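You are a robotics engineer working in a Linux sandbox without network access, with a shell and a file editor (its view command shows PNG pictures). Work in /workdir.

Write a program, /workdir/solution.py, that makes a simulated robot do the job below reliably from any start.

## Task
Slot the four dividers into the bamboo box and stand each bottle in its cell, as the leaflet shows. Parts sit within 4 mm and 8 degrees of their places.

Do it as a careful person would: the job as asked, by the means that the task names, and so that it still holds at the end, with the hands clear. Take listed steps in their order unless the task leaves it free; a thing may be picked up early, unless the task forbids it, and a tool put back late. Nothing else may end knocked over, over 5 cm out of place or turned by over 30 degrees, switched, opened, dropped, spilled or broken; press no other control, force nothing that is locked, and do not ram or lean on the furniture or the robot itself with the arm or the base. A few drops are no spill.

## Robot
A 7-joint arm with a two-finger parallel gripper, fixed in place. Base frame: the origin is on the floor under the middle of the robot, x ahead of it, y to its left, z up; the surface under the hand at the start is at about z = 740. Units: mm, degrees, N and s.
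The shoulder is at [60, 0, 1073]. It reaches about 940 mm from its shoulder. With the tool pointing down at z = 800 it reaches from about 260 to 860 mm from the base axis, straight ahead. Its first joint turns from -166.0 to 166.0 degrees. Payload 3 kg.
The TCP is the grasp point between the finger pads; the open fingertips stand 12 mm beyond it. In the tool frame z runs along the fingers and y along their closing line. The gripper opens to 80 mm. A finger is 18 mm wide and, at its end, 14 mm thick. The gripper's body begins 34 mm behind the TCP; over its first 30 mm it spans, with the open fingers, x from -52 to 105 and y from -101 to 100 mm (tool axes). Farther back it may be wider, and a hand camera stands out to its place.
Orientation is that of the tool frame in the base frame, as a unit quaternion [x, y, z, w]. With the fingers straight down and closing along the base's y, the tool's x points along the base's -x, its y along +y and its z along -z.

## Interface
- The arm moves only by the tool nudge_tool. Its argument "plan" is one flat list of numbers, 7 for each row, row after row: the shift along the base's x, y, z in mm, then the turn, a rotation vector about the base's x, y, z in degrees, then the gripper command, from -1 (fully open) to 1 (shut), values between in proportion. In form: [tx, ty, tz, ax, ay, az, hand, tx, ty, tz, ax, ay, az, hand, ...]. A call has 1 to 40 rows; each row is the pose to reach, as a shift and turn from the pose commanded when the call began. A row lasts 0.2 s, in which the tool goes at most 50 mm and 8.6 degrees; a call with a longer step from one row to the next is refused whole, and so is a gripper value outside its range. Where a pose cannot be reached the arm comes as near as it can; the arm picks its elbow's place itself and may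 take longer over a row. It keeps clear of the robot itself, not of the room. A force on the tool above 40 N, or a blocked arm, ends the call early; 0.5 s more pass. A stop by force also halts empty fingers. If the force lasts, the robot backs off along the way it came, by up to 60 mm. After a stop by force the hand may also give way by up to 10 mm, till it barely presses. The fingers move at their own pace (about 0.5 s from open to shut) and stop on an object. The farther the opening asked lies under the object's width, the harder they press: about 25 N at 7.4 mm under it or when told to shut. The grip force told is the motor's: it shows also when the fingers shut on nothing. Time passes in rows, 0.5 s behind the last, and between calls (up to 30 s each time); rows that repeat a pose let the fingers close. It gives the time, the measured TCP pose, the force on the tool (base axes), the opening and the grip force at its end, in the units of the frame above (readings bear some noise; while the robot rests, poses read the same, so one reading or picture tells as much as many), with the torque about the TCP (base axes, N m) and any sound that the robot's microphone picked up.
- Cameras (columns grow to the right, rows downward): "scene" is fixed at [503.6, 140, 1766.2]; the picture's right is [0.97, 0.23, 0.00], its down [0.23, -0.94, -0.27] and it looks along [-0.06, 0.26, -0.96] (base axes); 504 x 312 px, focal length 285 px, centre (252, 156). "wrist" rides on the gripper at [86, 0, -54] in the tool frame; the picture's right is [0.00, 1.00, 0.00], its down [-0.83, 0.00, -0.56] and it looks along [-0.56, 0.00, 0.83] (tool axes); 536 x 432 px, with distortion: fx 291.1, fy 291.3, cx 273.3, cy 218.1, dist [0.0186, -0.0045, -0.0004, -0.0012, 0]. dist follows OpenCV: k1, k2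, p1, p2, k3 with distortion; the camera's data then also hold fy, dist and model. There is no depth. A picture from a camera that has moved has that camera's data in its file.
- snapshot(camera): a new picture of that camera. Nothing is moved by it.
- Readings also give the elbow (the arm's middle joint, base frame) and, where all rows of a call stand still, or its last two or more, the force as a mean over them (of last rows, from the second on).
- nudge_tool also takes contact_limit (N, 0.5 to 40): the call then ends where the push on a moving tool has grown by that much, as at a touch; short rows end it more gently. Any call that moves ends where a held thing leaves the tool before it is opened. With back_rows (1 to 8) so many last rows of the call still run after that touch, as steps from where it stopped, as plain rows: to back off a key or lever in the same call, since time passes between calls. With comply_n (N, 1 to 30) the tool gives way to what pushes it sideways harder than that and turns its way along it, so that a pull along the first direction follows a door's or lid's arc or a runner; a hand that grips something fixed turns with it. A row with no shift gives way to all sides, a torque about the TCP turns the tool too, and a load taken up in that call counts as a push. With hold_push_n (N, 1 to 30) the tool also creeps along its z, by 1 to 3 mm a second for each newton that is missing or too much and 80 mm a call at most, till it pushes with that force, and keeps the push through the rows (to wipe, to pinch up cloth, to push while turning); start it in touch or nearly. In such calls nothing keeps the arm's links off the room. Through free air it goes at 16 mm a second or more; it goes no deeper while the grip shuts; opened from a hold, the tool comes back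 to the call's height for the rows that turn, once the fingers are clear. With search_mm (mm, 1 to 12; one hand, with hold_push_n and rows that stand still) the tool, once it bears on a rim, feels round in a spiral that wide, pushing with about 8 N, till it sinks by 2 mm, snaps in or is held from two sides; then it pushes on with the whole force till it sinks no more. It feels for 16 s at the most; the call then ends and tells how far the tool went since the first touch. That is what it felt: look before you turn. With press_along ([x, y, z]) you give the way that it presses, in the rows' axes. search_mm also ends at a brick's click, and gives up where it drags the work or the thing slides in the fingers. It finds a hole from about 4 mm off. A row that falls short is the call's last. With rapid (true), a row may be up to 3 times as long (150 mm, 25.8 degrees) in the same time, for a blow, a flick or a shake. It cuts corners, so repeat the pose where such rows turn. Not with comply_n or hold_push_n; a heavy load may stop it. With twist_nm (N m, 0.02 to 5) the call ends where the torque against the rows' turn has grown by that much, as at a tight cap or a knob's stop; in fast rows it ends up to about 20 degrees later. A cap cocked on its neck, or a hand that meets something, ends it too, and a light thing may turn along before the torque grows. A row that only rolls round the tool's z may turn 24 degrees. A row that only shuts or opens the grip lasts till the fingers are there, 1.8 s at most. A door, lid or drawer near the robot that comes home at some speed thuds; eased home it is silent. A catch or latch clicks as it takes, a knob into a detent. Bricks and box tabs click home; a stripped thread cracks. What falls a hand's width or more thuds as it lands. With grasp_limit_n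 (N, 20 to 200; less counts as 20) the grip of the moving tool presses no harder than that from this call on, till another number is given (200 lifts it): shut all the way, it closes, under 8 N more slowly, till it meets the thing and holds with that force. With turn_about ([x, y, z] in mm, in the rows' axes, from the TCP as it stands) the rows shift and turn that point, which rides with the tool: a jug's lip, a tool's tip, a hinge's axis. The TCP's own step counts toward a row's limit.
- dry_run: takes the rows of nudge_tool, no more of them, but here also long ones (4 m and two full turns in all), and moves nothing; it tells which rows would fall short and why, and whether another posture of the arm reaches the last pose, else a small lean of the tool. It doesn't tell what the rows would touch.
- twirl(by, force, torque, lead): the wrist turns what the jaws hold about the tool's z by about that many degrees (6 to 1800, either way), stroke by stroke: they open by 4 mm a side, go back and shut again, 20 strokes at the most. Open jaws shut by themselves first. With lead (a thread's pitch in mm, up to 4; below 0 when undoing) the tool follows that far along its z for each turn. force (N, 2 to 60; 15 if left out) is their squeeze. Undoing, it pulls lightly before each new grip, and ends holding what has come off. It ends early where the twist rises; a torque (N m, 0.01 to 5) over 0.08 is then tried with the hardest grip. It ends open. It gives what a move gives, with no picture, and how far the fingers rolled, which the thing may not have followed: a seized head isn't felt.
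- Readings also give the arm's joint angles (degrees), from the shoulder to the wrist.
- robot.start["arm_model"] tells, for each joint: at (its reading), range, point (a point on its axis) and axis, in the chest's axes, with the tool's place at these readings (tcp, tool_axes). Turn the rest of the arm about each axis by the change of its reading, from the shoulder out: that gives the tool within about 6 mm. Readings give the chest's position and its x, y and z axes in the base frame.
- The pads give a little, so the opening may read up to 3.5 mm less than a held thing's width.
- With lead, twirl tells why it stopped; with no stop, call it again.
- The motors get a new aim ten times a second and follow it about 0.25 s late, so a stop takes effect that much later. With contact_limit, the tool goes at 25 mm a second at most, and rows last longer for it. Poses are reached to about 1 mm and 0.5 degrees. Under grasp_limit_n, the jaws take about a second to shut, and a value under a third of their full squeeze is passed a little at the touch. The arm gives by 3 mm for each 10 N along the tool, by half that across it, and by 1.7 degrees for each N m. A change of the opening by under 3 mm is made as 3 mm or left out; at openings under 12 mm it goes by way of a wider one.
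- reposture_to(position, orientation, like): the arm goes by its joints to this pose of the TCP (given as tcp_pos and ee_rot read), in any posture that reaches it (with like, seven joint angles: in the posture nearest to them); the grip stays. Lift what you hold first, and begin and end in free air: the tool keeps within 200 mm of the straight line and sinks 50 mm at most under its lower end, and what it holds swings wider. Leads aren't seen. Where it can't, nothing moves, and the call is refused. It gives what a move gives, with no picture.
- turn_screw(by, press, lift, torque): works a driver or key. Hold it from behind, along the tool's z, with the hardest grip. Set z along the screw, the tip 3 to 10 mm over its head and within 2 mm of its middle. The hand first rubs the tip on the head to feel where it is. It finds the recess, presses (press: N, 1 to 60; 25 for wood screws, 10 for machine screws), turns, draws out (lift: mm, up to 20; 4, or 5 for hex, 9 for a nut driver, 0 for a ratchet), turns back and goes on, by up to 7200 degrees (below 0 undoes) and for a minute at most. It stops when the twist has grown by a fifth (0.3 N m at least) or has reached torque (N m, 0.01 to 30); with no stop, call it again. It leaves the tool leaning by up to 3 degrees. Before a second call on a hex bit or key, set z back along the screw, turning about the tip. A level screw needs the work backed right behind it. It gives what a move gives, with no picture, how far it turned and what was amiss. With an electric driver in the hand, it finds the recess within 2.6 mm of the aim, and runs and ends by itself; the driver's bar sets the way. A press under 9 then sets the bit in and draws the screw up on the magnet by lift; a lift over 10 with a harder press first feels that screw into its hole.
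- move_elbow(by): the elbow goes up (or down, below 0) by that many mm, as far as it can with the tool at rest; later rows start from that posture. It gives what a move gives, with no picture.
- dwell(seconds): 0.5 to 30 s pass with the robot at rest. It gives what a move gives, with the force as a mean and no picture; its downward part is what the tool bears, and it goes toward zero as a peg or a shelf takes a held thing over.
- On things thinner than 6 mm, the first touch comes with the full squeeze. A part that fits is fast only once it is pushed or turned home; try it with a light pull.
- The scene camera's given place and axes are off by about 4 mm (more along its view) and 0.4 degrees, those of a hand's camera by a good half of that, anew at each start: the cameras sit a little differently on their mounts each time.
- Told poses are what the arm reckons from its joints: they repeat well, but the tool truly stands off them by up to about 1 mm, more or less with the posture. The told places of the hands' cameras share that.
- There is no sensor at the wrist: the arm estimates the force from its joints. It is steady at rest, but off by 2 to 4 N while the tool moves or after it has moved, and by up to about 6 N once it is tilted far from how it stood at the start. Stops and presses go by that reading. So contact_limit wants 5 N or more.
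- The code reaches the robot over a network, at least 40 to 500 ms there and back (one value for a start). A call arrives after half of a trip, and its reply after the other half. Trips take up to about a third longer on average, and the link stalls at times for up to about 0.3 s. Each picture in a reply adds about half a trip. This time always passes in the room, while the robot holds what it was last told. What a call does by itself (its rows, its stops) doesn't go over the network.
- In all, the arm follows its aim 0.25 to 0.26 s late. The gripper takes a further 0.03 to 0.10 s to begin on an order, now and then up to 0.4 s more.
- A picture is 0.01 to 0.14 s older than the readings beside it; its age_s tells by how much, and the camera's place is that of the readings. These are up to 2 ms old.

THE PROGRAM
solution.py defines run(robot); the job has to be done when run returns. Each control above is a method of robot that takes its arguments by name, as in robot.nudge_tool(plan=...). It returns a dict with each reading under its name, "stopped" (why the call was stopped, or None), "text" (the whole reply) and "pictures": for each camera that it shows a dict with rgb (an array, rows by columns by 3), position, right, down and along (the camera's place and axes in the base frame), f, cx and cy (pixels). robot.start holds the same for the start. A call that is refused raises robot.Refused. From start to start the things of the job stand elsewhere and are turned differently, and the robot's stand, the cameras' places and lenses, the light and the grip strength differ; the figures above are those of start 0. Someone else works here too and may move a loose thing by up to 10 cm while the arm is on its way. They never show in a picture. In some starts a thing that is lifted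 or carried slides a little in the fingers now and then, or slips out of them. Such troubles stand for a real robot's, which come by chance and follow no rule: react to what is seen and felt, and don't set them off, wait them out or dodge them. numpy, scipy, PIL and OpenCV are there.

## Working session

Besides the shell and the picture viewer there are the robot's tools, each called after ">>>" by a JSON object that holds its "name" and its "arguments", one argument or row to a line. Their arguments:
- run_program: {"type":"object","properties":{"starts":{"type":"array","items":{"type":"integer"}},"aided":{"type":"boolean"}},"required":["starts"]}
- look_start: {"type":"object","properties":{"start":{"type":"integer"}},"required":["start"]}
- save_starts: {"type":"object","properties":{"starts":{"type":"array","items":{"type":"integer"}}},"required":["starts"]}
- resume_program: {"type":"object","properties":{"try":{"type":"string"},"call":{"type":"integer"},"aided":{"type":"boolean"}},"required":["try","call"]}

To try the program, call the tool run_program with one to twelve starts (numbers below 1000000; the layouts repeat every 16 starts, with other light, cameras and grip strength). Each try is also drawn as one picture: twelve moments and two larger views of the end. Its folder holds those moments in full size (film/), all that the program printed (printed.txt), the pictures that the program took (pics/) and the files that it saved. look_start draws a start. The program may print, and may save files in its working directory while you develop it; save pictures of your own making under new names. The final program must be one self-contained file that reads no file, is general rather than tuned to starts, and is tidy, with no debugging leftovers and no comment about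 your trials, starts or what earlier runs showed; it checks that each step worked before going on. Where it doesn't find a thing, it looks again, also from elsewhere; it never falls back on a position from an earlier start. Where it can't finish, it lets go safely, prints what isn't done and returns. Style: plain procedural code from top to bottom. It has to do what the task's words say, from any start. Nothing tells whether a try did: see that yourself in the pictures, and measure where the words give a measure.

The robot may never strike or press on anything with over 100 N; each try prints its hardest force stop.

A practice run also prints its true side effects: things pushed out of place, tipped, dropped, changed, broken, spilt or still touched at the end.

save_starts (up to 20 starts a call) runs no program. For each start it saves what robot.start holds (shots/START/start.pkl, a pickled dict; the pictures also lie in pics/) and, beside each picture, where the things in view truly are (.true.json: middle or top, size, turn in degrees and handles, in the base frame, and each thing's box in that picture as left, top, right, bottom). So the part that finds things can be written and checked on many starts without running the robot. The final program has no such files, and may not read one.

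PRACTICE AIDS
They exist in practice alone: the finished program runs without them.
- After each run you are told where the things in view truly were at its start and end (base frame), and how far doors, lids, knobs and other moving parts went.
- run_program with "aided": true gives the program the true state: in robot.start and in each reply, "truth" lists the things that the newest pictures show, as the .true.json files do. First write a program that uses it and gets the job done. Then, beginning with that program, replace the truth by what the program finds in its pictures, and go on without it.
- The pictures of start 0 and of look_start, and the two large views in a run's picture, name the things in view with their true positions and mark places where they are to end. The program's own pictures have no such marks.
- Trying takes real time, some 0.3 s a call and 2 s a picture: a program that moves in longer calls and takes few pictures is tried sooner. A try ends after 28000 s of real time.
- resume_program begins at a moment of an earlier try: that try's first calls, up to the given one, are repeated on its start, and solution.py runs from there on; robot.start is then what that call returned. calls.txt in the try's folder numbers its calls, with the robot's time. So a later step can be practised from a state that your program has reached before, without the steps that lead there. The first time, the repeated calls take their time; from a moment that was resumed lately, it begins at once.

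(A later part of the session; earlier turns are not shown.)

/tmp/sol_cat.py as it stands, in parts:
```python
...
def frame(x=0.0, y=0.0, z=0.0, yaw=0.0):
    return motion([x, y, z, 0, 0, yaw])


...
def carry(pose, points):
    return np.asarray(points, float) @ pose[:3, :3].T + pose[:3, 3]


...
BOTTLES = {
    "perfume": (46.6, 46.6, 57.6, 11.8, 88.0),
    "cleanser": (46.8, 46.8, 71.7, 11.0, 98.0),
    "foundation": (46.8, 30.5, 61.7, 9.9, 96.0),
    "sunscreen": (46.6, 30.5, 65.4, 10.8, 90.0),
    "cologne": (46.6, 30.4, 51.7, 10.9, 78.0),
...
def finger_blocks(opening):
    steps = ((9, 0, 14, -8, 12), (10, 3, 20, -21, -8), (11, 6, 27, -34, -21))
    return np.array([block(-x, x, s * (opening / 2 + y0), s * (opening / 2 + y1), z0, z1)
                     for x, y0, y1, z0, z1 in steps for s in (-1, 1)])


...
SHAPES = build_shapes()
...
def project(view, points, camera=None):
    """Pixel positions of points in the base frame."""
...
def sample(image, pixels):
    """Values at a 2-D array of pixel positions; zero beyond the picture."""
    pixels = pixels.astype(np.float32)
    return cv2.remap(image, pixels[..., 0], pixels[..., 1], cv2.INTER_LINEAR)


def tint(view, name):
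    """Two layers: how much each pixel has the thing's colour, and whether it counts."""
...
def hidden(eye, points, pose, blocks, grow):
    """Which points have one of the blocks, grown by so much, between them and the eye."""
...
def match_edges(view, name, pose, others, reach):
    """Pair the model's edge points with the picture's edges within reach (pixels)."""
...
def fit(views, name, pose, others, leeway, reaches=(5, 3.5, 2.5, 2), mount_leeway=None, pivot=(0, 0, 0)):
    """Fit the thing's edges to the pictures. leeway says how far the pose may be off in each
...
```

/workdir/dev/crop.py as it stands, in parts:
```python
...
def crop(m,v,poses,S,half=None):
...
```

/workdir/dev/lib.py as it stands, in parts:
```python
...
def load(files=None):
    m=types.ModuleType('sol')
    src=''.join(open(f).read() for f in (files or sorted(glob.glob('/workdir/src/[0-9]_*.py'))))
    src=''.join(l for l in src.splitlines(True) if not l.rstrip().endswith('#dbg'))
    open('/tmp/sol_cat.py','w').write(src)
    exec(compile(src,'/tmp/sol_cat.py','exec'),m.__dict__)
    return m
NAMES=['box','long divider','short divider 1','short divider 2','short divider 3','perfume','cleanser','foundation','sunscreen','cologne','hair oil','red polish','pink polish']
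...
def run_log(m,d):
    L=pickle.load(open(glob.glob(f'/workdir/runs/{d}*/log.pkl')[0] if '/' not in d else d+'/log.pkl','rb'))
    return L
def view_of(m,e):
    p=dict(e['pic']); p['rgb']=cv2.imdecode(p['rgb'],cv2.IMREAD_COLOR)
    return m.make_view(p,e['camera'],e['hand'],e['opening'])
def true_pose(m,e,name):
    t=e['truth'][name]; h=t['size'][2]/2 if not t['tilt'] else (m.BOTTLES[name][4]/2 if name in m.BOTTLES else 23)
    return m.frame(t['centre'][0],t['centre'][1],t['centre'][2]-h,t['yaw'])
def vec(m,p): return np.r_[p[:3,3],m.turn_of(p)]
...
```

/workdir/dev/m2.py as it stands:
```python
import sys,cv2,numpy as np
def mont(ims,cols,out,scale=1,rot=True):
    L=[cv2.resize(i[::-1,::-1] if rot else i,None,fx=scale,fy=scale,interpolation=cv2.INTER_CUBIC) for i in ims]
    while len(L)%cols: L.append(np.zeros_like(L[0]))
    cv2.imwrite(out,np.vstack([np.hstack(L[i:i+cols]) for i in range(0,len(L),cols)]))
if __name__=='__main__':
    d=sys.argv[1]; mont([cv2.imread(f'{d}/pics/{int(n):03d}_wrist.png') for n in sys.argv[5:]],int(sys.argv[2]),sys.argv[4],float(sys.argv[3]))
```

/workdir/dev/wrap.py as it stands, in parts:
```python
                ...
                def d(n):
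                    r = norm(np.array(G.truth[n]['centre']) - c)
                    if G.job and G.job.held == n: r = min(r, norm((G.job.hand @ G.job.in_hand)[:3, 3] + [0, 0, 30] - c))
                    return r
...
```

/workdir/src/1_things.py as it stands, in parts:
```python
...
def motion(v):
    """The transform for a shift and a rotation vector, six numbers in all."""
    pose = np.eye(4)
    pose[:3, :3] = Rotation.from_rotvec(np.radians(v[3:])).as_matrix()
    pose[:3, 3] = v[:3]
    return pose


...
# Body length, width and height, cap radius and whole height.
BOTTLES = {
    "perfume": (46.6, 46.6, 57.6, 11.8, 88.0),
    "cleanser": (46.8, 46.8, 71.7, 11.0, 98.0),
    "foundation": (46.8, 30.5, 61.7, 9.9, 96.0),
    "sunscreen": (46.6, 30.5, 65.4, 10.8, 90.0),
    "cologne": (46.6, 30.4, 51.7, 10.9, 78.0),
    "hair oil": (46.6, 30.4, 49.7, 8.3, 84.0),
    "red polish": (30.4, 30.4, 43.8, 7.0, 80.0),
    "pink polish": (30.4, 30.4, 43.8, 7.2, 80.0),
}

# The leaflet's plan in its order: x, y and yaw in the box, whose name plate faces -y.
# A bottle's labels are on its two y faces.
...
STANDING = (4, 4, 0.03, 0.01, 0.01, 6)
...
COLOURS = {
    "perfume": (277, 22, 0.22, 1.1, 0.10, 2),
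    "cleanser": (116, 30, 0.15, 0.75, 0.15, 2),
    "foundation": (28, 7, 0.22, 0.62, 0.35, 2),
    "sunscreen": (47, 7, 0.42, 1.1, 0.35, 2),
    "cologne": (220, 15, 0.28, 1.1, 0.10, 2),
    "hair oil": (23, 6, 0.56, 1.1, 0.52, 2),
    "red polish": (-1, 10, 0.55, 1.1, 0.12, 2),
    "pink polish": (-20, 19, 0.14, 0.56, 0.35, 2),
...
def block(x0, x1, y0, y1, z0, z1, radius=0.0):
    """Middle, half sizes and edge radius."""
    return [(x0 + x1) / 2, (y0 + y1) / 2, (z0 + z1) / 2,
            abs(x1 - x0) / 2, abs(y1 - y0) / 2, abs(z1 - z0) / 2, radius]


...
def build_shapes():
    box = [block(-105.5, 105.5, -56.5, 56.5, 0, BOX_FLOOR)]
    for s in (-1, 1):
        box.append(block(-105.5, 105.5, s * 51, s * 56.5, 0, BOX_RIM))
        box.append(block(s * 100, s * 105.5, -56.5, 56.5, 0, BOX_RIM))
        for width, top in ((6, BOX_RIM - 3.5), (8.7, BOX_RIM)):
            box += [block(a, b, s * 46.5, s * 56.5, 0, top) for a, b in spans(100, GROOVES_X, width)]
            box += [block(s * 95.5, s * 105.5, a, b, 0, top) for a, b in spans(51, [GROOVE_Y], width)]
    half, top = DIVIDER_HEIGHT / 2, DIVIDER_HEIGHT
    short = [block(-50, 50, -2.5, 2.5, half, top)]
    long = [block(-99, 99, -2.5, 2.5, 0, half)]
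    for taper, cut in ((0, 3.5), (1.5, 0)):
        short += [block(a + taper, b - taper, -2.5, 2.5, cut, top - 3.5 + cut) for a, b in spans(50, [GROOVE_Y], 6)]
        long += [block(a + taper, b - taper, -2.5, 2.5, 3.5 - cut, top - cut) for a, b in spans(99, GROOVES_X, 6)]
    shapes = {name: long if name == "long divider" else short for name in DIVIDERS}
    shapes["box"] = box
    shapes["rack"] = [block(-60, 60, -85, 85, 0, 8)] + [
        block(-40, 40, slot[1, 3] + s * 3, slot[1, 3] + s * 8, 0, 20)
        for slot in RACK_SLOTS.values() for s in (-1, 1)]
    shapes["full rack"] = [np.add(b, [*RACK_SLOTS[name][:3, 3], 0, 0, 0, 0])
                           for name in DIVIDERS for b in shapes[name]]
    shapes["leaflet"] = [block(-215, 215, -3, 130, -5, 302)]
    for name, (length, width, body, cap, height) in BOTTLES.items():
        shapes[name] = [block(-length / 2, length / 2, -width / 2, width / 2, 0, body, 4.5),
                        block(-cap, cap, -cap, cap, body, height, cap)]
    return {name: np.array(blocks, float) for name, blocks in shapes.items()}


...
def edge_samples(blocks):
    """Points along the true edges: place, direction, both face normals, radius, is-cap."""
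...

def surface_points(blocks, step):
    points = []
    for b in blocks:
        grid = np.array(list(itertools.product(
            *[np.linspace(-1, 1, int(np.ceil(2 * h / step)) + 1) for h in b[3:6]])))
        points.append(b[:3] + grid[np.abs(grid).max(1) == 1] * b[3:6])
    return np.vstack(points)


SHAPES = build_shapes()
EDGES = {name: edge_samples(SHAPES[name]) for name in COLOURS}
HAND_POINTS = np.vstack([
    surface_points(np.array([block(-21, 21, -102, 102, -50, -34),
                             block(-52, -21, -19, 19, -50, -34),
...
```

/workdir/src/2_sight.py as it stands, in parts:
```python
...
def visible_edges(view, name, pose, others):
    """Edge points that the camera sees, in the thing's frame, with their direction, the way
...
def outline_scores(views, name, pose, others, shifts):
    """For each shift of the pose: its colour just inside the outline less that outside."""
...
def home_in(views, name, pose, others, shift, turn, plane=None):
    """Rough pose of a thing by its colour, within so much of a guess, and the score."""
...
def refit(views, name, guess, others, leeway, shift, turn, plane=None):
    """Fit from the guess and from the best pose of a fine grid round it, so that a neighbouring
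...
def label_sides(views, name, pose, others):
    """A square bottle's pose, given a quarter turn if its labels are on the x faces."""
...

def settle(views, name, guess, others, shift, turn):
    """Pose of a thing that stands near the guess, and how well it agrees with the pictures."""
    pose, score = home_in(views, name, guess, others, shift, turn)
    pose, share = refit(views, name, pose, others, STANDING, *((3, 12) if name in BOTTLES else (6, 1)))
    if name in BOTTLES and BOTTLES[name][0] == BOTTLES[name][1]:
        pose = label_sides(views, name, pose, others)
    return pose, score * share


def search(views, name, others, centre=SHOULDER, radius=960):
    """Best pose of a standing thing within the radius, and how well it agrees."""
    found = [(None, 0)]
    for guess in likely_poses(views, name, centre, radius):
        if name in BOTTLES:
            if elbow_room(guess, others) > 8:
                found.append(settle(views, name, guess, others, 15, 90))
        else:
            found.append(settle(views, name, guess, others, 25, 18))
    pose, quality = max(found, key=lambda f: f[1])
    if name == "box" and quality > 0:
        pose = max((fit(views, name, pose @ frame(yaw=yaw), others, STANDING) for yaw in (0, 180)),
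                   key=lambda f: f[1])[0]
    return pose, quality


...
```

```bash
cd /workdir && cat dev/build.py dev/wrap.py dev/lib.py dev/crop.py dev/show.py; ls dev runs shots | head -100
```

```text
import glob,sys
src=''.join(open(f).read() for f in sorted(glob.glob('/workdir/src/[0-9]_*.py')))
if 'final' in sys.argv: src=''.join(l for l in src.splitlines(True) if not l.rstrip().endswith('#dbg'))
else:
    src+=open('/workdir/dev/wrap.py').read()
    for f in sys.argv[1:]: src+=open(f).read()
compile(src,'solution.py','exec')
open('/workdir/solution.py','w').write(src)
print(len(src.splitlines()),'lines')


# ======== development wrapper
import pickle, time, copy
np.set_printoptions(precision=2, suppress=True, linewidth=220)
G = SimpleNamespace(truth={}, log=[], job=None, lines=[], calls=0, raw=None)
_NAMES = ['box','long divider','short divider 1','short divider 2','short divider 3','perfume','cleanser','foundation','sunscreen','cologne','hair oil','red polish','pink polish']
def vec(p): return np.r_[p[:3, 3], turn_of(p)]
def dbg(*a):
    t = G.job.reading['time'] if G.job else 0
    G.lines.append(' '.join(str(x) for x in ('%.0f c%d p%d' % (t, G.calls, len(G.log) - 1), *a)))
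def note_truth(th):
    if not th: return
    G.raw = th
    for t in th:
        cands = [n for n in _NAMES if n.split()[0] in t['name'] or (n.endswith('polish') and 'polish' in t['name'])]
        if not cands: continue
        if len(cands) > 1:
            if all(c in G.truth for c in cands):
                c = np.array(t['centre'])
                def d(n):
                    r = norm(np.array(G.truth[n]['centre']) - c)
                    if G.job and G.job.held == n: r = min(r, norm((G.job.hand @ G.job.in_hand)[:3, 3] + [0, 0, 30] - c))
                    return r
                cands = [min(cands, key=d)]
            else: cands = [c for c in cands if c not in G.truth]
        G.truth[cands[0]] = t
def err(name, pose):
    t = G.truth.get(name)
    if t is None or pose is None: return ''
    h = BOTTLES[name][4] / 2 if name in BOTTLES else 19 if name == 'box' else 23
    d = frame(yaw=-t['yaw'])[:3, :3] @ (carry(pose, (0, 0, h)) - t['centre'])
    y = wrap(heading(pose) - t['yaw'])
    if name in BOTTLES: y = (y + 90) % 180 - 90
    return 'TRUE d=%s yaw=%.1f tilt=%s/%.1f' % (np.round(d, 1), y, t['tilt'], np.degrees(np.arccos(min(pose[2, 2], 1))))
class Proxy:
    def __init__(s, r): s.r = r; s.start = r.start; s.Refused = r.Refused
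    def __getattr__(s, k):
        f = getattr(s.r, k)
        def g(**kw):
            G.calls += 1
            out = f(**kw)
            if k == 'snapshot':
                note_truth(out.get('truth')); G.pic = out['pictures'][kw['camera']]
            elif out.get('stopped') or 'thud' in out.get('text', '') or 'sound' in out.get('text', '').lower(): dbg('TEXT', out['text'][:300].replace('\n', ' | '))
            return out
        return g
_look, _take, _run = look, take_reading, run
def take_reading(job, reading):
    G.job = job; _take(job, reading)
def look(job):
    v = _look(job)
    pic = dict(G.pic); pic['rgb'] = cv2.imencode('.png', pic['rgb'])[1]
    G.log.append(dict(pic=pic, camera=v['camera'], hand=v['hand'], opening=v['opening'], poses=dict(job.poses), held=job.held, placed=list(job.placed), truth=dict(G.truth), calls=G.calls))
    return v
def run(robot):
    t0 = time.process_time()
    note_truth(robot.start.get('truth'))
    try: _run(Proxy(robot))
    except Exception:
        import traceback; print(traceback.format_exc()[-1500:])
    open('dbg.txt', 'w').write('\n'.join(G.lines) + '\n')
    pickle.dump(G.log, open('log.pkl', 'wb'))
    print('cpu %.0f, time %.0f, calls %d, pictures %d' % (time.process_time() - t0, G.job.reading['time'], G.calls, len(G.log)))
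import sys,pickle,time,glob,numpy as np,cv2
sys.path.insert(0,'/workdir/dev')
from m2 import mont
import types
def load(files=None):
    m=types.ModuleType('sol')
    src=''.join(open(f).read() for f in (files or sorted(glob.glob('/workdir/src/[0-9]_*.py'))))
    src=''.join(l for l in src.splitlines(True) if not l.rstrip().endswith('#dbg'))
    open('/tmp/sol_cat.py','w').write(src)
    exec(compile(src,'/tmp/sol_cat.py','exec'),m.__dict__)
    return m
NAMES=['box','long divider','short divider 1','short divider 2','short divider 3','perfume','cleanser','foundation','sunscreen','cologne','hair oil','red polish','pink polish']
def hand_of(m,r):
    T=np.eye(4); T[:3,:3]=m.Rotation.from_quat(r['ee_rot']).as_matrix(); T[:3,3]=r['tcp_pos']; return T
def truth_of(m,th):
    th=[t for t in th if 'leaf' not in t['name'] and 'sheet' not in t['name']]
    return {n:m.frame(t['centre'][0],t['centre'][1],t['foot_top_z'][0],t['yaw']) for n,t in zip(NAMES,th)} if len(th)==13 else None
def draw(m,view,things,scale=2,img=None,others=True):
    im=np.clip(view['rgb']*200,0,255).astype(np.uint8)[...,::-1]
    im=cv2.resize(im,None,fx=scale,fy=scale,interpolation=cv2.INTER_CUBIC)
    for n,p in things.items():
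        if n not in m.EDGES: continue
        oth={k:v for k,v in things.items() if k!=n and k!='full rack'} if others else {}
        l,_,_,o=m.visible_edges(view,n,p,oth)
        if len(l)==0: continue
        px=(m.project(view,m.carry(p,l))+0.5)*scale-0.5
        for q,oo in zip(px,o): cv2.circle(im,(int(round(q[0])),int(round(q[1]))),0 if scale<3 else 1,(0,255,0) if oo else (255,0,255),-1)
    return im
def told_of(m,p):
    T=np.eye(4); T[:3,:3]=m.Rotation.from_matrix(np.array([p['right'],p['down'],p['along']]).T).as_matrix(); T[:3,3]=p['position']; return T
def log_views(m,n):
    st,L=pickle.load(open(f'/workdir/runs/007_start{n}/log.pkl','rb'))
    M=np.linalg.inv(hand_of(m,st))@told_of(m,st['pictures']['wrist'])
    V={}
    for t,r in L:
        p=r['pictures']['wrist']
        V.setdefault(t,[]).append({**m.make_view(p,told_of(m,p),told_of(m,p)@np.linalg.inv(M),80),'told':told_of(m,p)})
    return V,truth_of(m,st['truth']),st
STARTS=[1,3,4,5,7,9,10,11,13,14]
def run_log(m,d):
    L=pickle.load(open(glob.glob(f'/workdir/runs/{d}*/log.pkl')[0] if '/' not in d else d+'/log.pkl','rb'))
    return L
def view_of(m,e):
    p=dict(e['pic']); p['rgb']=cv2.imdecode(p['rgb'],cv2.IMREAD_COLOR)
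    return m.make_view(p,e['camera'],e['hand'],e['opening'])
def true_pose(m,e,name):
    t=e['truth'][name]; h=t['size'][2]/2 if not t['tilt'] else (m.BOTTLES[name][4]/2 if name in m.BOTTLES else 23)
    return m.frame(t['centre'][0],t['centre'][1],t['centre'][2]-h,t['yaw'])
def vec(m,p): return np.r_[p[:3,3],m.turn_of(p)]
np.set_printoptions(precision=2,suppress=True,linewidth=200)
from lib import *
# crop.py cols size  run:pic:name ...   (green/magenta = estimate after that picture, cyan = truth)
m=load(); ims=[]; cache={}
S=int(sys.argv[2])
def after(L,k,name):
    e=L[k]; n=L[min(k+1,len(L)-1)]
    if e['held']==name: return e['hand']@np.linalg.inv(n['hand'])@n['poses'][name] if n['held']==name else e['poses'][name]
    return e['poses'][name] if n['held']==name else n['poses'][name]
def crop(m,v,poses,S,half=None):
    name,p=poses[0][:2]
    px=m.project(v,m.carry(p,m.surface_points(m.SHAPES[name],200))); px=np.clip(px,-50,580)
    c=(px.min(0)+px.max(0))/2; h=half or max((px.max(0)-px.min(0)).max()/2+12,30); s=S/2/h
    A=np.array([[-s,0,S/2+s*c[0]],[0,-s,S/2+s*c[1]]])
    im=cv2.warpAffine(np.clip(v['rgb']*200,0,255).astype(np.uint8)[...,::-1],A,(S,S),flags=cv2.INTER_CUBIC)
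    for name,p,col,oth in poses:
        l,_,_,o=m.visible_edges(v,name,p,oth)
        if len(l):
            for q in m.project(v,m.carry(p,l))@A[:,:2].T+A[:,2]: cv2.circle(im,(int(round(q[0])),int(round(q[1]))),1,col,-1)
    return im
if __name__=='__main__':
  for a in sys.argv[3:]:
    r,k,name=a.split(':'); k=int(k); name=[n for n in NAMES if n.replace(' ','').startswith(name) or n.replace(' divider ','')==name][0]
    L=cache.setdefault(r,None) or run_log(m,r); cache[r]=L
    e=L[k]; v=view_of(m,e); oth={n:p for n,p in e['poses'].items() if n!=name}
    im=crop(m,v,[(name,after(L,k,name),(0,255,0),oth)],S)
    cv2.putText(im,a[-14:],(2,12),0,0.45,(255,0,0)); ims.append(im)
  mont(ims,int(sys.argv[1]),'a.png',1,False)
from lib import *
m=load()
L=run_log(m,sys.argv[1]); ims=[]
for a in sys.argv[4:]:
    k=int(a.rstrip('r')); e=L[k]; v=view_of(m,e)
    P=dict(L[min(k+1,len(L)-1)]['poses'])
    if e['held'] and L[min(k+1,len(L)-1)]['held']:
        n=L[k+1]; P[e['held']]=e['hand']@np.linalg.inv(n['hand'])@n['poses'][e['held']]
    else: P={**P,**({e['held']:e['poses'][e['held']]} if e['held'] else {})}
    for n in list(P):
        if n==L[min(k+1,len(L)-1)]['held'] and not e['held']: P[n]=e['poses'][n]
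    ims.append(draw(m,v,{} if a.endswith('r') else P,2))
mont(ims,int(sys.argv[2]),'/workdir/dev/a.png',float(sys.argv[3])/2)
dev:
a.png
b.png
ba.py
ba2.py
ba3.py
base.py
build.py
c.png
chk.py
col.py
core0.py
crop.py
hand.py
lib.py
m2.py
mS.png
mW.png
mont.py
rect.py
show.py
surv.py
t1.py
t10.py
t2.py
t3.py
t4.py
t5.py
t6.py
t7.py
t8.py
t9.py
v.py
wrap.py

runs:
002_start1
003_start12
004_start12
005_start12
006_start13
007_start1
007_start10
007_start11
007_start13
007_start14
007_start3
007_start4
007_start5
007_start7
007_start9
008_start4
009_start0
009_start4
009_start5
009_start8

shots:
0
1
10
11
12
13
14
15
2
3
4
5
6
7
8
9
```

```bash
cd /workdir && ls runs/009_start0 runs/009_start0/film | head -40; grep -n "=====" -A0 runs/009_start0/dbg.txt; grep -v " move " runs/009_start0/dbg.txt | tail -45 | cut -c1-220
```

```text
runs/009_start0:
calls.txt
dbg.txt
film
film.png
log.pkl
pics
printed.txt
solution.py

runs/009_start0/film:
00_0s.png
01_40s.png
02_58s.png
03_81s.png
04_102s.png
05_129s.png
06_153s.png
07_192s.png
08_226s.png
09_286s.png
10_335s.png
11_414s.png
18:33 c12 p5 ===== long divider
--
51:73 c38 p12 ===== short divider 1
--
84:110 c64 p19 ===== short divider 2
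--
115:148 c88 p26 ===== short divider 3
--
146:186 c112 p33 ===== perfume
--
178:220 c137 p40 ===== cleanser
--
208:247 c160 p47 ===== foundation
--
240:283 c185 p54 ===== sunscreen
--
270:310 c208 p61 ===== cologne
--
300:341 c231 p68 ===== hair oil
--
332:375 c256 p75 ===== red polish
306 c204 p60 held sunscreen 0.82 change [-0.09 -0.14 -0.01  0.2  -0.23 -1.09] TRUE d=[-1.7 -2.3  2.5] yaw=-1.6 tilt=0/0.3
306 c204 p60 measure box 0.97 TRUE d=[ 0.2 -1.1 -0.1] yaw=-0.3 tilt=0/0.0
306 c204 p60 seat [-0.   -0.46  2.53  0.18 -0.28 -1.24]
310 c208 p61 ===== cologne
310 c208 p61 grasp cologne [ -0.   0. -69.   0.   0.   0.] -90 rolls 28 -13
314 c210 p62 measure cologne 0.48 TRUE d=[-1.1  1.6 -0. ] yaw=10.5 tilt=0/0.0
316 c212 p63 measure cologne 0.63 TRUE d=[-1.  -0.9 -0. ] yaw=-0.7 tilt=0/0.0
321 c215 p63 shut 21.9 25.1 [0.8, -2.4, -1.1]
321 c216 p64 held cologne 0.87 change [-0.03 -0.55 -0.16 -0.42  0.56  0.54] TRUE d=[-0.8 -0.3 -0.1] yaw=-0.2 tilt=0/0.7
327 c220 p65 held cologne 0.75 change [ 0.06  0.32  0.31 -0.25  0.15 -0.18] TRUE d=[-0.2  0.  -0.4] yaw=-0.5 tilt=0/0.5
327 c220 p65 measure box 0.83 TRUE d=[ 1.2 -0.8 -0.1] yaw=-0.3 tilt=0/0.0
330 c222 p66 held cologne 0.85 change [-0.34  0.36  0.75  1.18 -0.41  0.29] TRUE d=[ 0.2 -1.9  0.4] yaw=0.2 tilt=1/1.1
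330 c222 p66 measure box 0.9 TRUE d=[ 0.5 -0.8 -0.1] yaw=-0.1 tilt=0/0.0
335 c226 p66 TEXT time: 336.9 | tcp_pos: [284.3, 458.5, 817.1] | ee_rot: [-0.423, 0.906, 0.005, 0.001] | force: [0.4, -0.8, -0.3] | ft_torque: [0.1, 0.11, 0.02] | width: 21.9 | gripper_force: 25.3 | joint angles: [40.7, 
337 c227 p67 held cologne 0.75 change [ 0.22  0.41  1.    0.44 -0.07 -0.06] TRUE d=[-0.2 -2.2  1.9] yaw=-0.3 tilt=0/0.5
337 c227 p67 measure box 0.93 TRUE d=[ 0.1 -0.2 -0.1] yaw=-0.0 tilt=0/0.0
337 c227 p67 seat [ 0.54  0.65  1.93  0.51 -0.21 -0.31]
341 c231 p68 ===== hair oil
341 c231 p68 grasp hair oil [ -0.   0. -75.   0.   0.   0.] 90 rolls 96 173
346 c234 p69 measure hair oil 0.5 TRUE d=[-0.1  3.3 -0. ] yaw=-0.3 tilt=0/0.0
348 c236 p70 measure hair oil 0.54 TRUE d=[-0.9 -0.5  0. ] yaw=-0.2 tilt=0/0.0
352 c239 p70 shut 18.0 24.7 [0.6, -3.1, 0.8]
352 c240 p71 held hair oil 0.62 change [-0.02  0.25 -1.12  0.31 -0.18  0.39] TRUE d=[-0.5  0.6 -1. ] yaw=0.2 tilt=0/0.2
361 c245 p72 held hair oil 0.8 change [-0.1   0.22  0.56  0.1   0.2   0.05] TRUE d=[-0.3  0.9 -1.3] yaw=-0.3 tilt=1/0.6
361 c245 p72 measure box 0.8 TRUE d=[ 1.  -0.5 -0.1] yaw=-0.2 tilt=0/0.0
364 c247 p73 held hair oil 0.73 change [ 0.04  0.06  0.07 -0.76  0.14  0.19] TRUE d=[-1.   0.1 -0.9] yaw=0.4 tilt=1/0.9
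364 c247 p73 measure box 0.92 TRUE d=[ 1.4 -1.  -0.1] yaw=-0.2 tilt=0/0.0
369 c251 p73 TEXT time: 371.1 | tcp_pos: [328.9, 421.3, 823.0] | ee_rot: [0.904, 0.427, -0.002, -0.003] | force: [-0.3, -0.9, 1.9] | ft_torque: [-0.05, 0.18, 0.14] | width: 18.0 | gripper_force: 24.7 | joint angles: [13.
371 c252 p74 held hair oil 0.29 change [-0.06 -0.16 -0.    0.03 -0.01 -0.07] TRUE d=[-0.8  0.3 -0.5] yaw=-0.1 tilt=0/0.3
371 c252 p74 measure box 0.94 TRUE d=[ 1.1 -0.4 -0.1] yaw=-0.2 tilt=0/0.0
371 c252 p74 seat [-0.85 -0.14 -0.45 -0.29  0.11  0.04]
375 c256 p75 ===== red polish
375 c256 p75 grasp red polish [ -0.   0. -71.   0.   0.   0.] 90 rolls 34 -1
384 c260 p76 moved red polish (np.float64(5.984180633519592), np.float64(90.80052861106454)) 0.47 0 TRUE d=[ 0.8 -4.6 -0. ] yaw=-85.6 tilt=0/0.0
384 c260 p76 measure red polish 0.41 TRUE d=[ 0.6 -7.7 -0. ] yaw=-88.9 tilt=0/0.0
384 c260 p76 grasp red polish [ -0.   0. -71.   0.   0.   0.] -60 rolls -28 29
390 c264 p77 measure red polish 0.53 TRUE d=[ 0.1  1.3 -0. ] yaw=-88.5 tilt=0/0.0
392 c266 p78 measure red polish 0.6 TRUE d=[ 0.2  0.6 -0. ] yaw=0.7 tilt=0/0.0
392 c266 p78 grasp red polish [ -0.   0. -71.   0.   0.   0.] -90 rolls 32 -1
400 c272 p79 measure red polish 0.49 TRUE d=[ 0.9 -4.6 -0. ] yaw=-86.3 tilt=0/0.0
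400 c272 p79 grasp red polish [ -0.   0. -71.   0.   0.   0.] 105 rolls -41 14
407 c276 p80 measure red polish 0.49 TRUE d=[-0.1  1.  -0. ] yaw=4.0 tilt=0/0.0
407 c276 p80 grasp red polish [ -0.   0. -71.   0.   0.   0.] 90 rolls 35 -1
414 c280 p81 moved red polish (np.float64(5.589052492650334), np.float64(88.9158156053957)) 0.49 0 TRUE d=[ 1.  -4.4 -0. ] yaw=-87.1 tilt=0/0.0
414 c280 p81 measure red polish 0.5 TRUE d=[ 0.8 -4.7 -0. ] yaw=-88.5 tilt=0/0.0
```

View /workdir/start0/pics/000_scene.png

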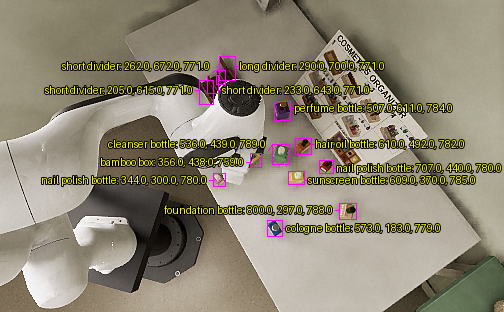

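```bash
cd /workdir/dev && python3 crop.py 4 300 009_start0:76:red 009_start0:77:red 009_start0:78:red 009_start0:79:red 009_start0:69:hair 009_start0:70:hair 009_start0:73:hair 009_start0:74:hair 009_start0:62:col 009_start0:63:col 009_start0:66:col 009_start0:67:col
```

```text
(no output)
```

View /workdir/dev/a.png

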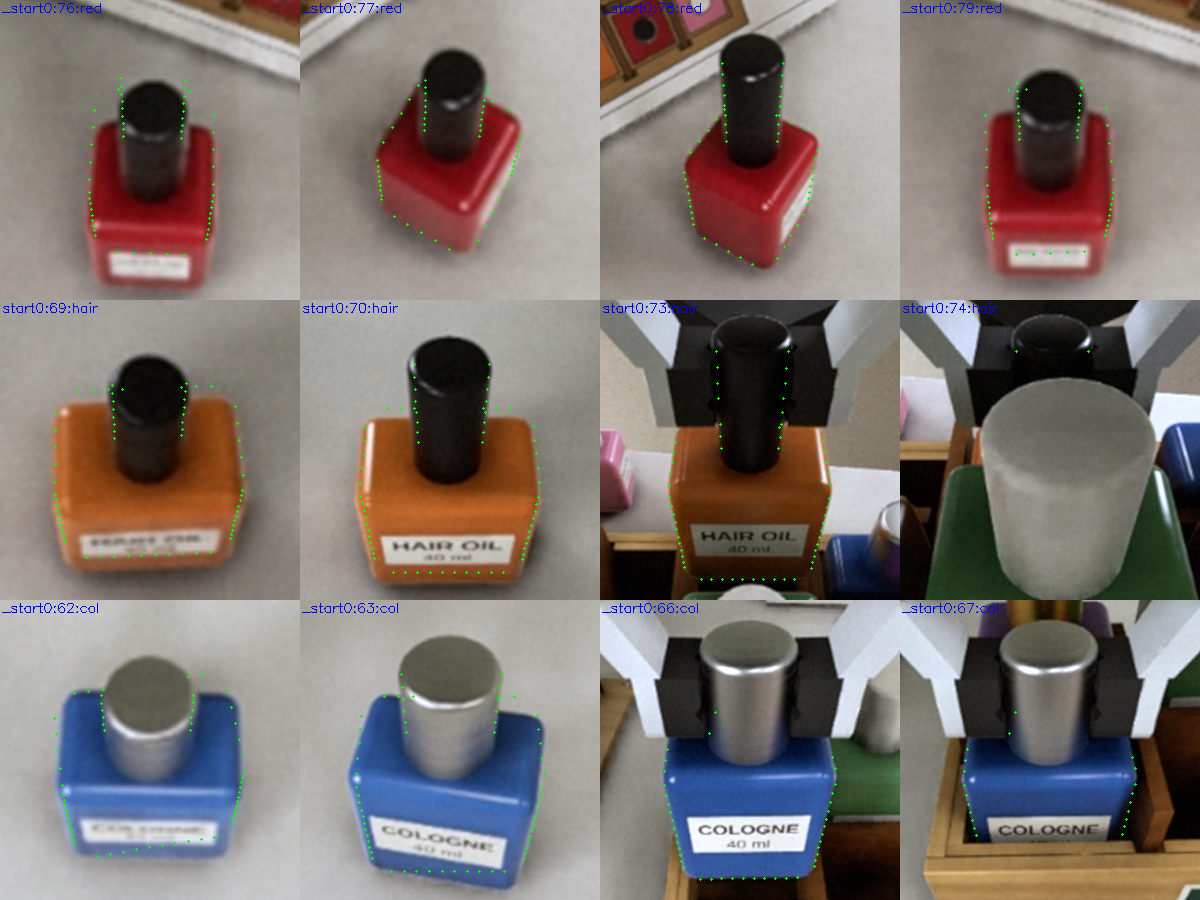

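```bash
cd /workdir/dev && cat > t11.py <<'E'
from lib import *
m=load()
best={}
for r in ['009_start0','009_start4','009_start5','009_start8','008_start4']:
    try: L=run_log(m,r)
    except Exception as ex: print(r,ex); continue
    for k,e in enumerate(L):
        for n in m.BOTTLES:
            if n not in e['truth'] or n in e['placed'] or e['held']==n or k<6: continue
            p=true_pose(m,e,n)
            if abs(p[2,3]-740)>1: continue
            eye=e['camera'][:3,3]
            for q in (0,180):
                f=p@m.frame(yaw=q); c=m.carry(f,(0,m.BOTTLES[n][1]/2,25)); d=eye-c
                cc=m.carry(np.linalg.inv(e['camera']),c)
                if cc[2]<0 or abs(cc[0]/cc[2])>0.75 or abs(cc[1]/cc[2])>0.6: continue
                oth={a:b for a,b in e['poses'].items() if a!=n}
                if any(m.hidden(eye,m.carry(f,[(x,m.BOTTLES[n][1]/2,z) for x in(-15,15) for z in (10,40)]),b,m.SHAPES[a],2).any() for a,b in oth.items()): continue
                if m.hidden(eye,m.carry(f,[(x,m.BOTTLES[n][1]/2,z) for x in(-15,0,15) for z in (10,40)]),e['hand'],m.finger_blocks(e['opening']),2).any(): continue
                s=(d@f[:3,1])/np.linalg.norm(d)**2
                best.setdefault(n,[]).append((s,r,k,q))
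ims=[]
for n in m.BOTTLES:
    for s,r,k,q in sorted(best[n],reverse=True)[:2]:
        e=run_log(m,r)[k]; v=view_of(m,e); f=true_pose(m,e,n)@m.frame(yaw=q)
        xs,zs=np.meshgrid(np.arange(30,-30,-0.2),np.arange(75,-5,-0.2))
        im=m.sample(v['rgb'],m.project(v,m.carry(f,np.dstack([xs,xs*0+m.BOTTLES[n][1]/2,zs]))))
        im=np.ascontiguousarray(np.clip(im*200,0,255).astype(np.uint8)[...,::-1])
        for z in range(0,80,10): cv2.line(im,(0,(75-z)*5),(12,(75-z)*5),(0,0,255)); cv2.putText(im,str(z),(14,(75-z)*5+4),0,0.4,(0,0,255))
        for x in range(-30,30,5): cv2.line(im,((30-x)*5,390),((30-x)*5,400),(0,0,255))
        cv2.putText(im,f'{r[-6:]}:{k}',(100,12),0,0.45,(255,0,0))
        ims.append(im); print(n,round(1/s),r,k)
mont(ims[::2],4,'a.png',1,False)
E
python3 t11.py
```

```text
perfume 474 009_start8 17
perfume 526 009_start8 35
cleanser 489 009_start8 42
cleanser 1040 009_start8 41
foundation 278 009_start4 49
foundation 329 009_start0 49
sunscreen 247 009_start5 32
sunscreen 320 009_start5 24
cologne 356 009_start0 63
cologne 375 009_start4 63
hair oil 369 009_start8 50
hair oil 376 009_start0 70
red polish 245 009_start0 57
red polish 311 009_start0 56
pink polish 499 009_start8 70
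pink polish 564 009_start8 52
```

View /workdir/dev/a.png

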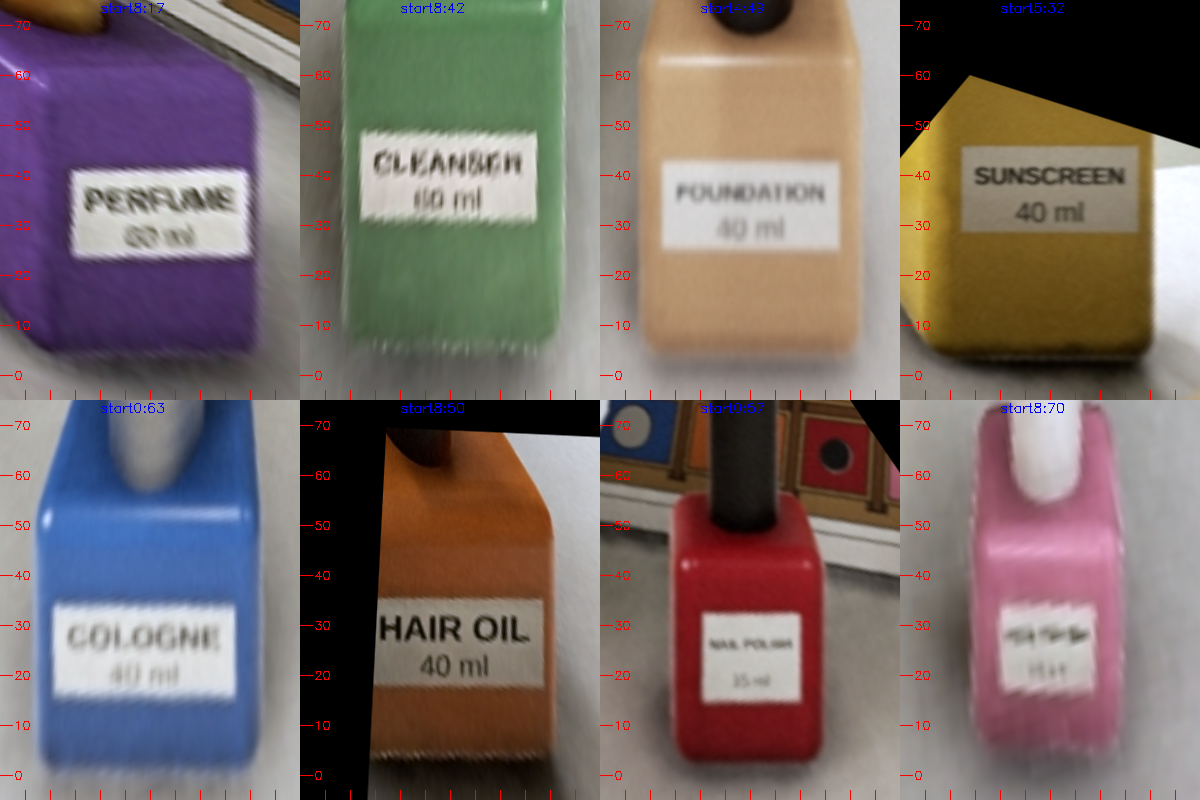

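```bash
cd /workdir && python3 - <<'E'
s=open('src/1_things.py').read()
s=s.replace('''def surface_points(blocks, step):''','''def bottle_marks(name):
    """More edge points of a bottle: round the top and the foot of its cap, and round its labels."""
    length, width, body, cap, height = BOTTLES[name]
    x, y, z = np.eye(3)
    rows = []
    for angle in np.radians(np.arange(0, 360, 15)):
        out = np.cos(angle) * x + np.sin(angle) * y
        rows.append([*((cap - 1.5) * out + (height - 1.5) * z), *np.cross(z, out), *out, *z, 1.5, 1])
        rows.append([*(cap * out + body * z), *np.cross(z, out), *out, *out, 0, 1])
    half = (length / 2 - 5.4) * x, 9 * z
    for face, side, (along, across) in itertools.product((y, -y), (-1, 1), (half, half[::-1])):
        for t in np.linspace(-0.8, 0.8, int(norm(along) / 2)):
            place = width / 2 * face + LABEL * body * z + side * across + t * along
            rows.append([*place, *along / norm(along), *face, *face, 0, 1])
    return np.array(rows)


def surface_points(blocks, step):''')
s=s.replace('''EDGES = {name: edge_samples(SHAPES[name]) for name in COLOURS}
''','''EDGES = {name: edge_samples(SHAPES[name]) for name in COLOURS}
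EDGES.update({name: np.vstack([EDGES[name], bottle_marks(name)]) for name in BOTTLES})
''')
s=s.replace('''# The leaflet's plan in its order''','''LABEL = 0.52

# The leaflet's plan in its order''')
s=s.replace('(46.6, 46.6, 57.6, 11.8, 88.0)','(46.6, 46.6, 57.6, 12.0, 88.0)').replace('61.7, 9.9,','61.7, 10.5,').replace('65.4, 10.8,','65.4, 10.4,').replace('51.7, 10.9,','51.7, 11.0,').replace('49.7, 8.3,','49.7, 9.0,').replace('43.8, 7.0,','43.8, 8.0,').replace('43.8, 7.2,','43.8, 8.0,')
s=s.replace('"hair oil": (23, 6, 0.56, 1.1, 0.52, 2)','"hair oil": (23, 6, 0.56, 1.1, 0.33, 2)').replace('"red polish": (-1, 10, 0.55,','"red polish": (-1, 10, 0.45,')
open('src/1_things.py','w').write(s)
E
cd dev && cat > t12.py <<'E'
from lib import *
from scipy.optimize import least_squares
m=load()
# collect close views per bottle
data={n:[] for n in m.BOTTLES}
for r in ['009_start0','009_start4','009_start5','009_start8']:
    L=run_log(m,r)
    for k,e in enumerate(L):
        if k<6: continue
        v=None
        for n in m.BOTTLES:
            if n not in e['truth'] or n in e['placed'] or e['held']==n: continue
            p=true_pose(m,e,n)
            if abs(p[2,3]-740)>1: continue
            cc=m.carry(np.linalg.inv(e['camera']),m.carry(p,(0,0,40)))
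            if cc[2]<0 or abs(cc[0]/cc[2])>0.7 or abs(cc[1]/cc[2])>0.55 or np.linalg.norm(cc)>330: continue
            data[n].append((np.linalg.norm(cc),r,k))
def parts(n,d):
    # d: length,width,body,cap,height,radius,label z,label half w,label half h
    l,w,b,c,h,rad,lz,lw,lh=d
    blocks=np.array([m.block(-l/2,l/2,-w/2,w/2,0,b,rad),m.block(-c,c,-c,c,b,h,c)])
    return blocks
out={}
for n in m.BOTTLES:
    sel=sorted(data[n])[:14]; V=[]
    for _,r,k in sel:
        e=run_log(m,r)[k]; v=view_of(m,e); oth={a:b for a,b in e['poses'].items() if a!=n}
        p=true_pose(m,e,n); p,share,_=m.fit([v],n,p,oth,(1,1,1,.2,.2,.5),(5,3,2))
        V.append([v,p,oth,true_pose(m,e,n)])
    l,w,b,c,h=m.BOTTLES[n]
    # deformation model of the visible points
    rows=[];J=[];W=[];
    for i,(v,p,oth,tp) in enumerate(V):
        local,found,normal,wt=m.match_edges(v,n,p,oth,3)
        if len(local)==0: continue
        rr=np.hypot(local[:,0],local[:,1])
        cap=(local[:,2]>b-0.01)&(rr<c+0.5)
        top=cap&(local[:,2]>h-2); foot=cap&(local[:,2]<b+0.01)
        lab=(np.abs(np.abs(local[:,1])-w/2)<1e-6)&(np.abs(local[:,0])<l/2-5.3)&(np.abs(local[:,2]-m.LABEL*b)<9.01)
        body=~cap&~lab
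        D=np.zeros((len(local),3,9))
        D[body,0,0]=np.sign(local[body,0])*(np.abs(local[body,0])>l/2-4.6)/2
        D[body|lab,1,1]=np.sign(local[body|lab,1])*(np.abs(local[body|lab,1])>w/2-4.6)/2
        D[(body&(local[:,2]>b-4.6))|foot,2,2]=1
        D[cap,:2,3]=local[cap,:2]/rr[cap,None]
        D[top,2,4]=1
        # edge radius: moves the point along the outward direction
        core=np.clip(local,[-l/2+4.5,-w/2+4.5,4.5],[l/2-4.5,w/2-4.5,b-4.5]); o=(local-core)/4.5
        D[body,:,5]=(o-np.sign(np.round(o,6)))[body]
        D[lab,2,6]=1; D[lab,0,7]=local[lab,0]/(l/2-5.4); D[lab,2,8]=(local[lab,2]-m.LABEL*b)/9
        f=lambda loc,pp:((m.project(v,m.carry(pp,loc))-found)*normal).sum(1)
        e0=f(local,p); j=np.zeros((len(local),9+6*len(V)))
        for a in range(9): j[:,a]=(f(local+1e-3*D[:,:,a],p)-e0)/1e-3
        for a in range(6): j[:,9+6*i+a]=(f(local,p@m.motion(1e-3*np.eye(6)[a]))-e0)/1e-3
        rows.append(e0);J.append(j);W.append(wt)
    e0=np.concatenate(rows);J=np.vstack(J);W=np.concatenate(W)
    x0=np.r_[np.zeros(9),np.concatenate([vec(m,np.linalg.inv(tp)@p) for v,p,oth,tp in V])]
    sp=np.r_[np.full(9,3),np.tile([1,1,1,.2,.2,.4],len(V))]; x=np.zeros(len(sp))
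    for it in range(8):
        wt=W/(1+((e0+J@x)/0.7)**2)**2
        x=-np.linalg.solve(J.T@(J*wt[:,None])+np.diag(sp**-2.),J.T@(wt*e0)+x0/sp**2)
    d=np.array([l,w,b,c,h,4.5,m.LABEL*b,l/2-5.4,9])+x[:9]
    print(n,len(V),round(sel[-1][0]),d,'label/body %.3f'%(d[6]/d[2]),'mean pose err',(x0+x)[9:].reshape(-1,6).mean(0)[:3])
E
python3 t12.py
```

```text
perfume 12 312 [47.41 47.36 58.61 11.96 87.93  6.97 31.89 17.66  9.01] label/body 0.544 mean pose err [ 0.7  -0.33  0.25]
cleanser 8 246 [46.39 47.03 71.71 11.19 97.53  4.3  37.89 17.89  8.95] label/body 0.528 mean pose err [-0.07 -0.07  0.06]
foundation 13 329 [46.95 30.81 61.77 10.   95.99  4.7  33.19 17.8   8.96] label/body 0.537 mean pose err [-0.26  0.09  0.2 ]
sunscreen 14 246 [47.64 31.23 66.41 10.63 90.05  5.54 36.03 17.72  8.88] label/body 0.543 mean pose err [-0.2  -0.21  0.07]
cologne 14 262 [46.07 30.32 52.32 11.01 77.82  5.14 27.05 17.95  9.32] label/body 0.517 mean pose err [ 0.1  -0.31  0.08]
hair oil 14 309 [46.23 30.14 50.03  8.41 84.09  4.94 26.17 17.82  9.23] label/body 0.523 mean pose err [-0.06 -0.22  0.02]
red polish 14 242 [29.77 30.18 44.2   7.04 80.15  5.12 23.4  10.03  9.18] label/body 0.529 mean pose err [0.14 0.25 0.13]
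pink polish 14 266 [30.58 30.59 45.14  7.54 80.85  5.5  24.41  9.75  8.81] label/body 0.541 mean pose err [0.1  0.71 0.27]
```

```bash
cd /workdir && python3 - <<'E'
import re
s=open('src/1_things.py').read()
a=s.index('BOTTLES = {'); b=s.index('LABEL = 0.52')
s=s[:a]+'''BOTTLES = {
    "perfume": (46.7, 46.7, 58.0, 12.0, 88.0),
    "cleanser": (46.7, 46.7, 72.0, 11.1, 98.0),
    "foundation": (46.7, 30.6, 62.0, 10.1, 96.0),
    "sunscreen": (46.7, 30.6, 66.0, 10.6, 90.0),
    "cologne": (46.4, 30.4, 52.0, 11.0, 78.0),
    "hair oil": (46.4, 30.4, 50.0, 8.5, 84.0),
    "red polish": (30.2, 30.2, 44.0, 7.1, 80.0),
    "pink polish": (30.4, 30.4, 44.3, 7.5, 80.0),
}
'''+s[b:].replace('LABEL = 0.52\n\n','\n',1)
s=s.replace('LABEL * body','0.533 * body').replace('0, body, 4.5)','0, body, 5)').replace('(length / 2 - 5.4)','(length / 2 - 5.4)')
open('src/1_things.py','w').write(s)
s=open('src/2_sight.py').read()
old=s[s.index('def settle('):s.index('def search(')]
new='''def settle(views, name, guess, others, shift, turn):
    """Pose of a thing that stands near the guess, and how well it agrees with the pictures."""
    pose, _ = home_in(views, name, guess, others, shift, turn)
    if name in BOTTLES and BOTTLES[name][0] == BOTTLES[name][1]:
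        pose = label_sides(views, name, pose, others)
    pose, share = refit(views, name, pose, others, STANDING, 6, 12 if name in BOTTLES else 1)
    return pose, share * outline_scores(views, name, pose, others, np.zeros((1, 3)))[0]


'''
s=s.replace(old,new)
open('src/2_sight.py','w').write(s)
E
cd dev && cat > t13.py <<'E'
from lib import *
m=load(); rng=np.random.default_rng(0)
res={n:[] for n in m.BOTTLES}
t0=time.time()
for r in sys.argv[1:]:
    L=run_log(m,r)
    for k,e in enumerate(L):
        if k<6 or e['held']: continue
        v=None
        for n in m.BOTTLES:
            if n not in e['truth'] or n in e['placed'] or e['held']==n: continue
            p=true_pose(m,e,n)
            if abs(p[2,3]-740)>1: continue
            cc=m.carry(np.linalg.inv(e['camera']),m.carry(p,(0,0,40)))
            if cc[2]<0 or abs(cc[0]/cc[2])>0.7 or abs(cc[1]/cc[2])>0.55 or np.linalg.norm(cc)>330: continue
            v=v or view_of(m,e); oth={a:b for a,b in e['poses'].items() if a!=n}
            g=p@m.frame(*rng.uniform(-6,6,2),0,rng.uniform(-30,30))
            q,qual=m.settle([v],n,g,oth,8,45)
            d=vec(m,np.linalg.inv(p)@q); y=(d[5]+90)%180-90
            nv=m.visible_edges(v,n,p,oth)[3].sum()
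            res[n].append((np.hypot(*d[:2]),abs(y),qual))
            if np.hypot(*d[:2])>2.5 or abs(y)>3 or qual<0.3: print(r,k,n,'d',d[:2],'yaw %.1f q %.2f dist %.0f nv %d'%(y,qual,np.linalg.norm(cc),nv))
for n,a in res.items():
    a=np.array(a); print(n,len(a),'median',np.median(a,0),'max',a.max(0)[:2],'minq',a[:,2].min().round(2))
print(time.time()-t0)
E
python3 t13.py 009_start0 009_start4 009_start5 009_start8
```

```text
009_start0 12 pink polish d [1.35 0.93] yaw 87.5 q 0.24 dist 254 nv 35
009_start0 19 pink polish d [1.07 1.06] yaw 5.8 q 0.39 dist 310 nv 36
009_start0 26 pink polish d [0.92 0.9 ] yaw -83.8 q 0.33 dist 294 nv 35
009_start0 33 pink polish d [0.98 0.65] yaw -87.7 q 0.22 dist 287 nv 35
009_start0 54 pink polish d [1.04 0.88] yaw 85.0 q 0.25 dist 255 nv 35
009_start0 55 sunscreen d [3.74 5.03] yaw -0.1 q 0.20 dist 243 nv 58
009_start0 75 pink polish d [0.64 0.8 ] yaw 4.8 q 0.38 dist 296 nv 35
009_start0 76 red polish d [0.67 1.6 ] yaw -88.9 q 0.53 dist 243 nv 35
009_start0 79 red polish d [0.9  1.89] yaw 88.5 q 0.50 dist 243 nv 35
009_start0 81 red polish d [0.81 1.7 ] yaw 89.1 q 0.50 dist 242 nv 35
009_start4 55 sunscreen d [0.05 5.19] yaw -0.5 q 0.15 dist 242 nv 57
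009_start4 69 hair oil d [0.34 0.18] yaw 61.5 q 0.02 dist 240 nv 48
009_start5 34 perfume d [0.26 0.36] yaw -89.0 q 0.32 dist 245 nv 68
009_start5 71 hair oil d [-0.3   0.09] yaw -0.1 q 0.29 dist 246 nv 48
009_start8 34 perfume d [ 0.96 -0.14] yaw -89.7 q 0.36 dist 242 nv 68
009_start8 40 foundation d [-0.89 -0.19] yaw -0.1 q 0.23 dist 250 nv 56
009_start8 77 red polish d [-0.5   0.59] yaw 88.4 q 0.52 dist 241 nv 35
009_start8 78 red polish d [-0.07  0.63] yaw 3.7 q 0.64 dist 242 nv 35
009_start8 79 red polish d [-0.64  0.9 ] yaw 86.7 q 0.52 dist 242 nv 35
009_start8 81 red polish d [-0.3   0.79] yaw 86.0 q 0.52 dist 243 nv 35
perfume 9 median [0.8  0.6  0.56] max [ 2.   89.75] minq 0.32
cleanser 8 median [0.59 0.87 0.61] max [0.83 2.81] minq 0.44
foundation 11 median [0.91 0.35 0.55] max [2.05 2.34] minq 0.23
sunscreen 17 median [0.64 0.43 0.55] max [6.26 1.  ] minq 0.15
cologne 15 median [0.7  0.41 0.55] max [1.78 1.03] minq 0.4
hair oil 14 median [0.39 0.4  0.54] max [ 0.92 61.46] minq 0.02
red polish 26 median [0.91 1.01 0.55] max [ 2.09 89.1 ] minq 0.37
pink polish 12 median [1.36 3.46 0.39] max [ 2.32 87.67] minq 0.22
12.328630924224854
```

```bash
cd /workdir/dev && cat > tc.py <<'E'
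from lib import *
from crop import crop,m
# true-pose overlay + tint
ims=[];S=int(sys.argv[2])
for a in sys.argv[3:]:
    r,k,name=a.split(':'); k=int(k); name=[n for n in NAMES if n.replace(' ','').startswith(name) or n.replace(' divider ','')==name][0]
    e=run_log(m,r)[k]; v=view_of(m,e); oth={n:p for n,p in e['poses'].items() if n!=name}
    p=true_pose(m,e,name)
    im=crop(m,v,[(name,p,(0,255,0),oth)],S); cv2.putText(im,a[-16:],(2,12),0,0.45,(255,0,0)); ims.append(im)
    v2=dict(v); t=m.tint(v,name); v2['rgb']=np.dstack([t[...,0]]*3)
    ims.append(crop(m,v2,[(name,p,(0,255,0),oth)],S))
    px=m.project(v,m.carry(p,[(0,0,0)]))
mont(ims,int(sys.argv[1]),'a.png',1,False)
E
python3 tc.py 6 200 009_start0:12:pink 009_start0:26:pink 009_start0:55:sun 009_start0:76:red 009_start4:55:sun 009_start4:69:hair 009_start5:34:perf 009_start5:71:hair 009_start8:34:perf 009_start8:40:found 009_start8:77:red 009_start8:78:red
```

```text
(no output)
```

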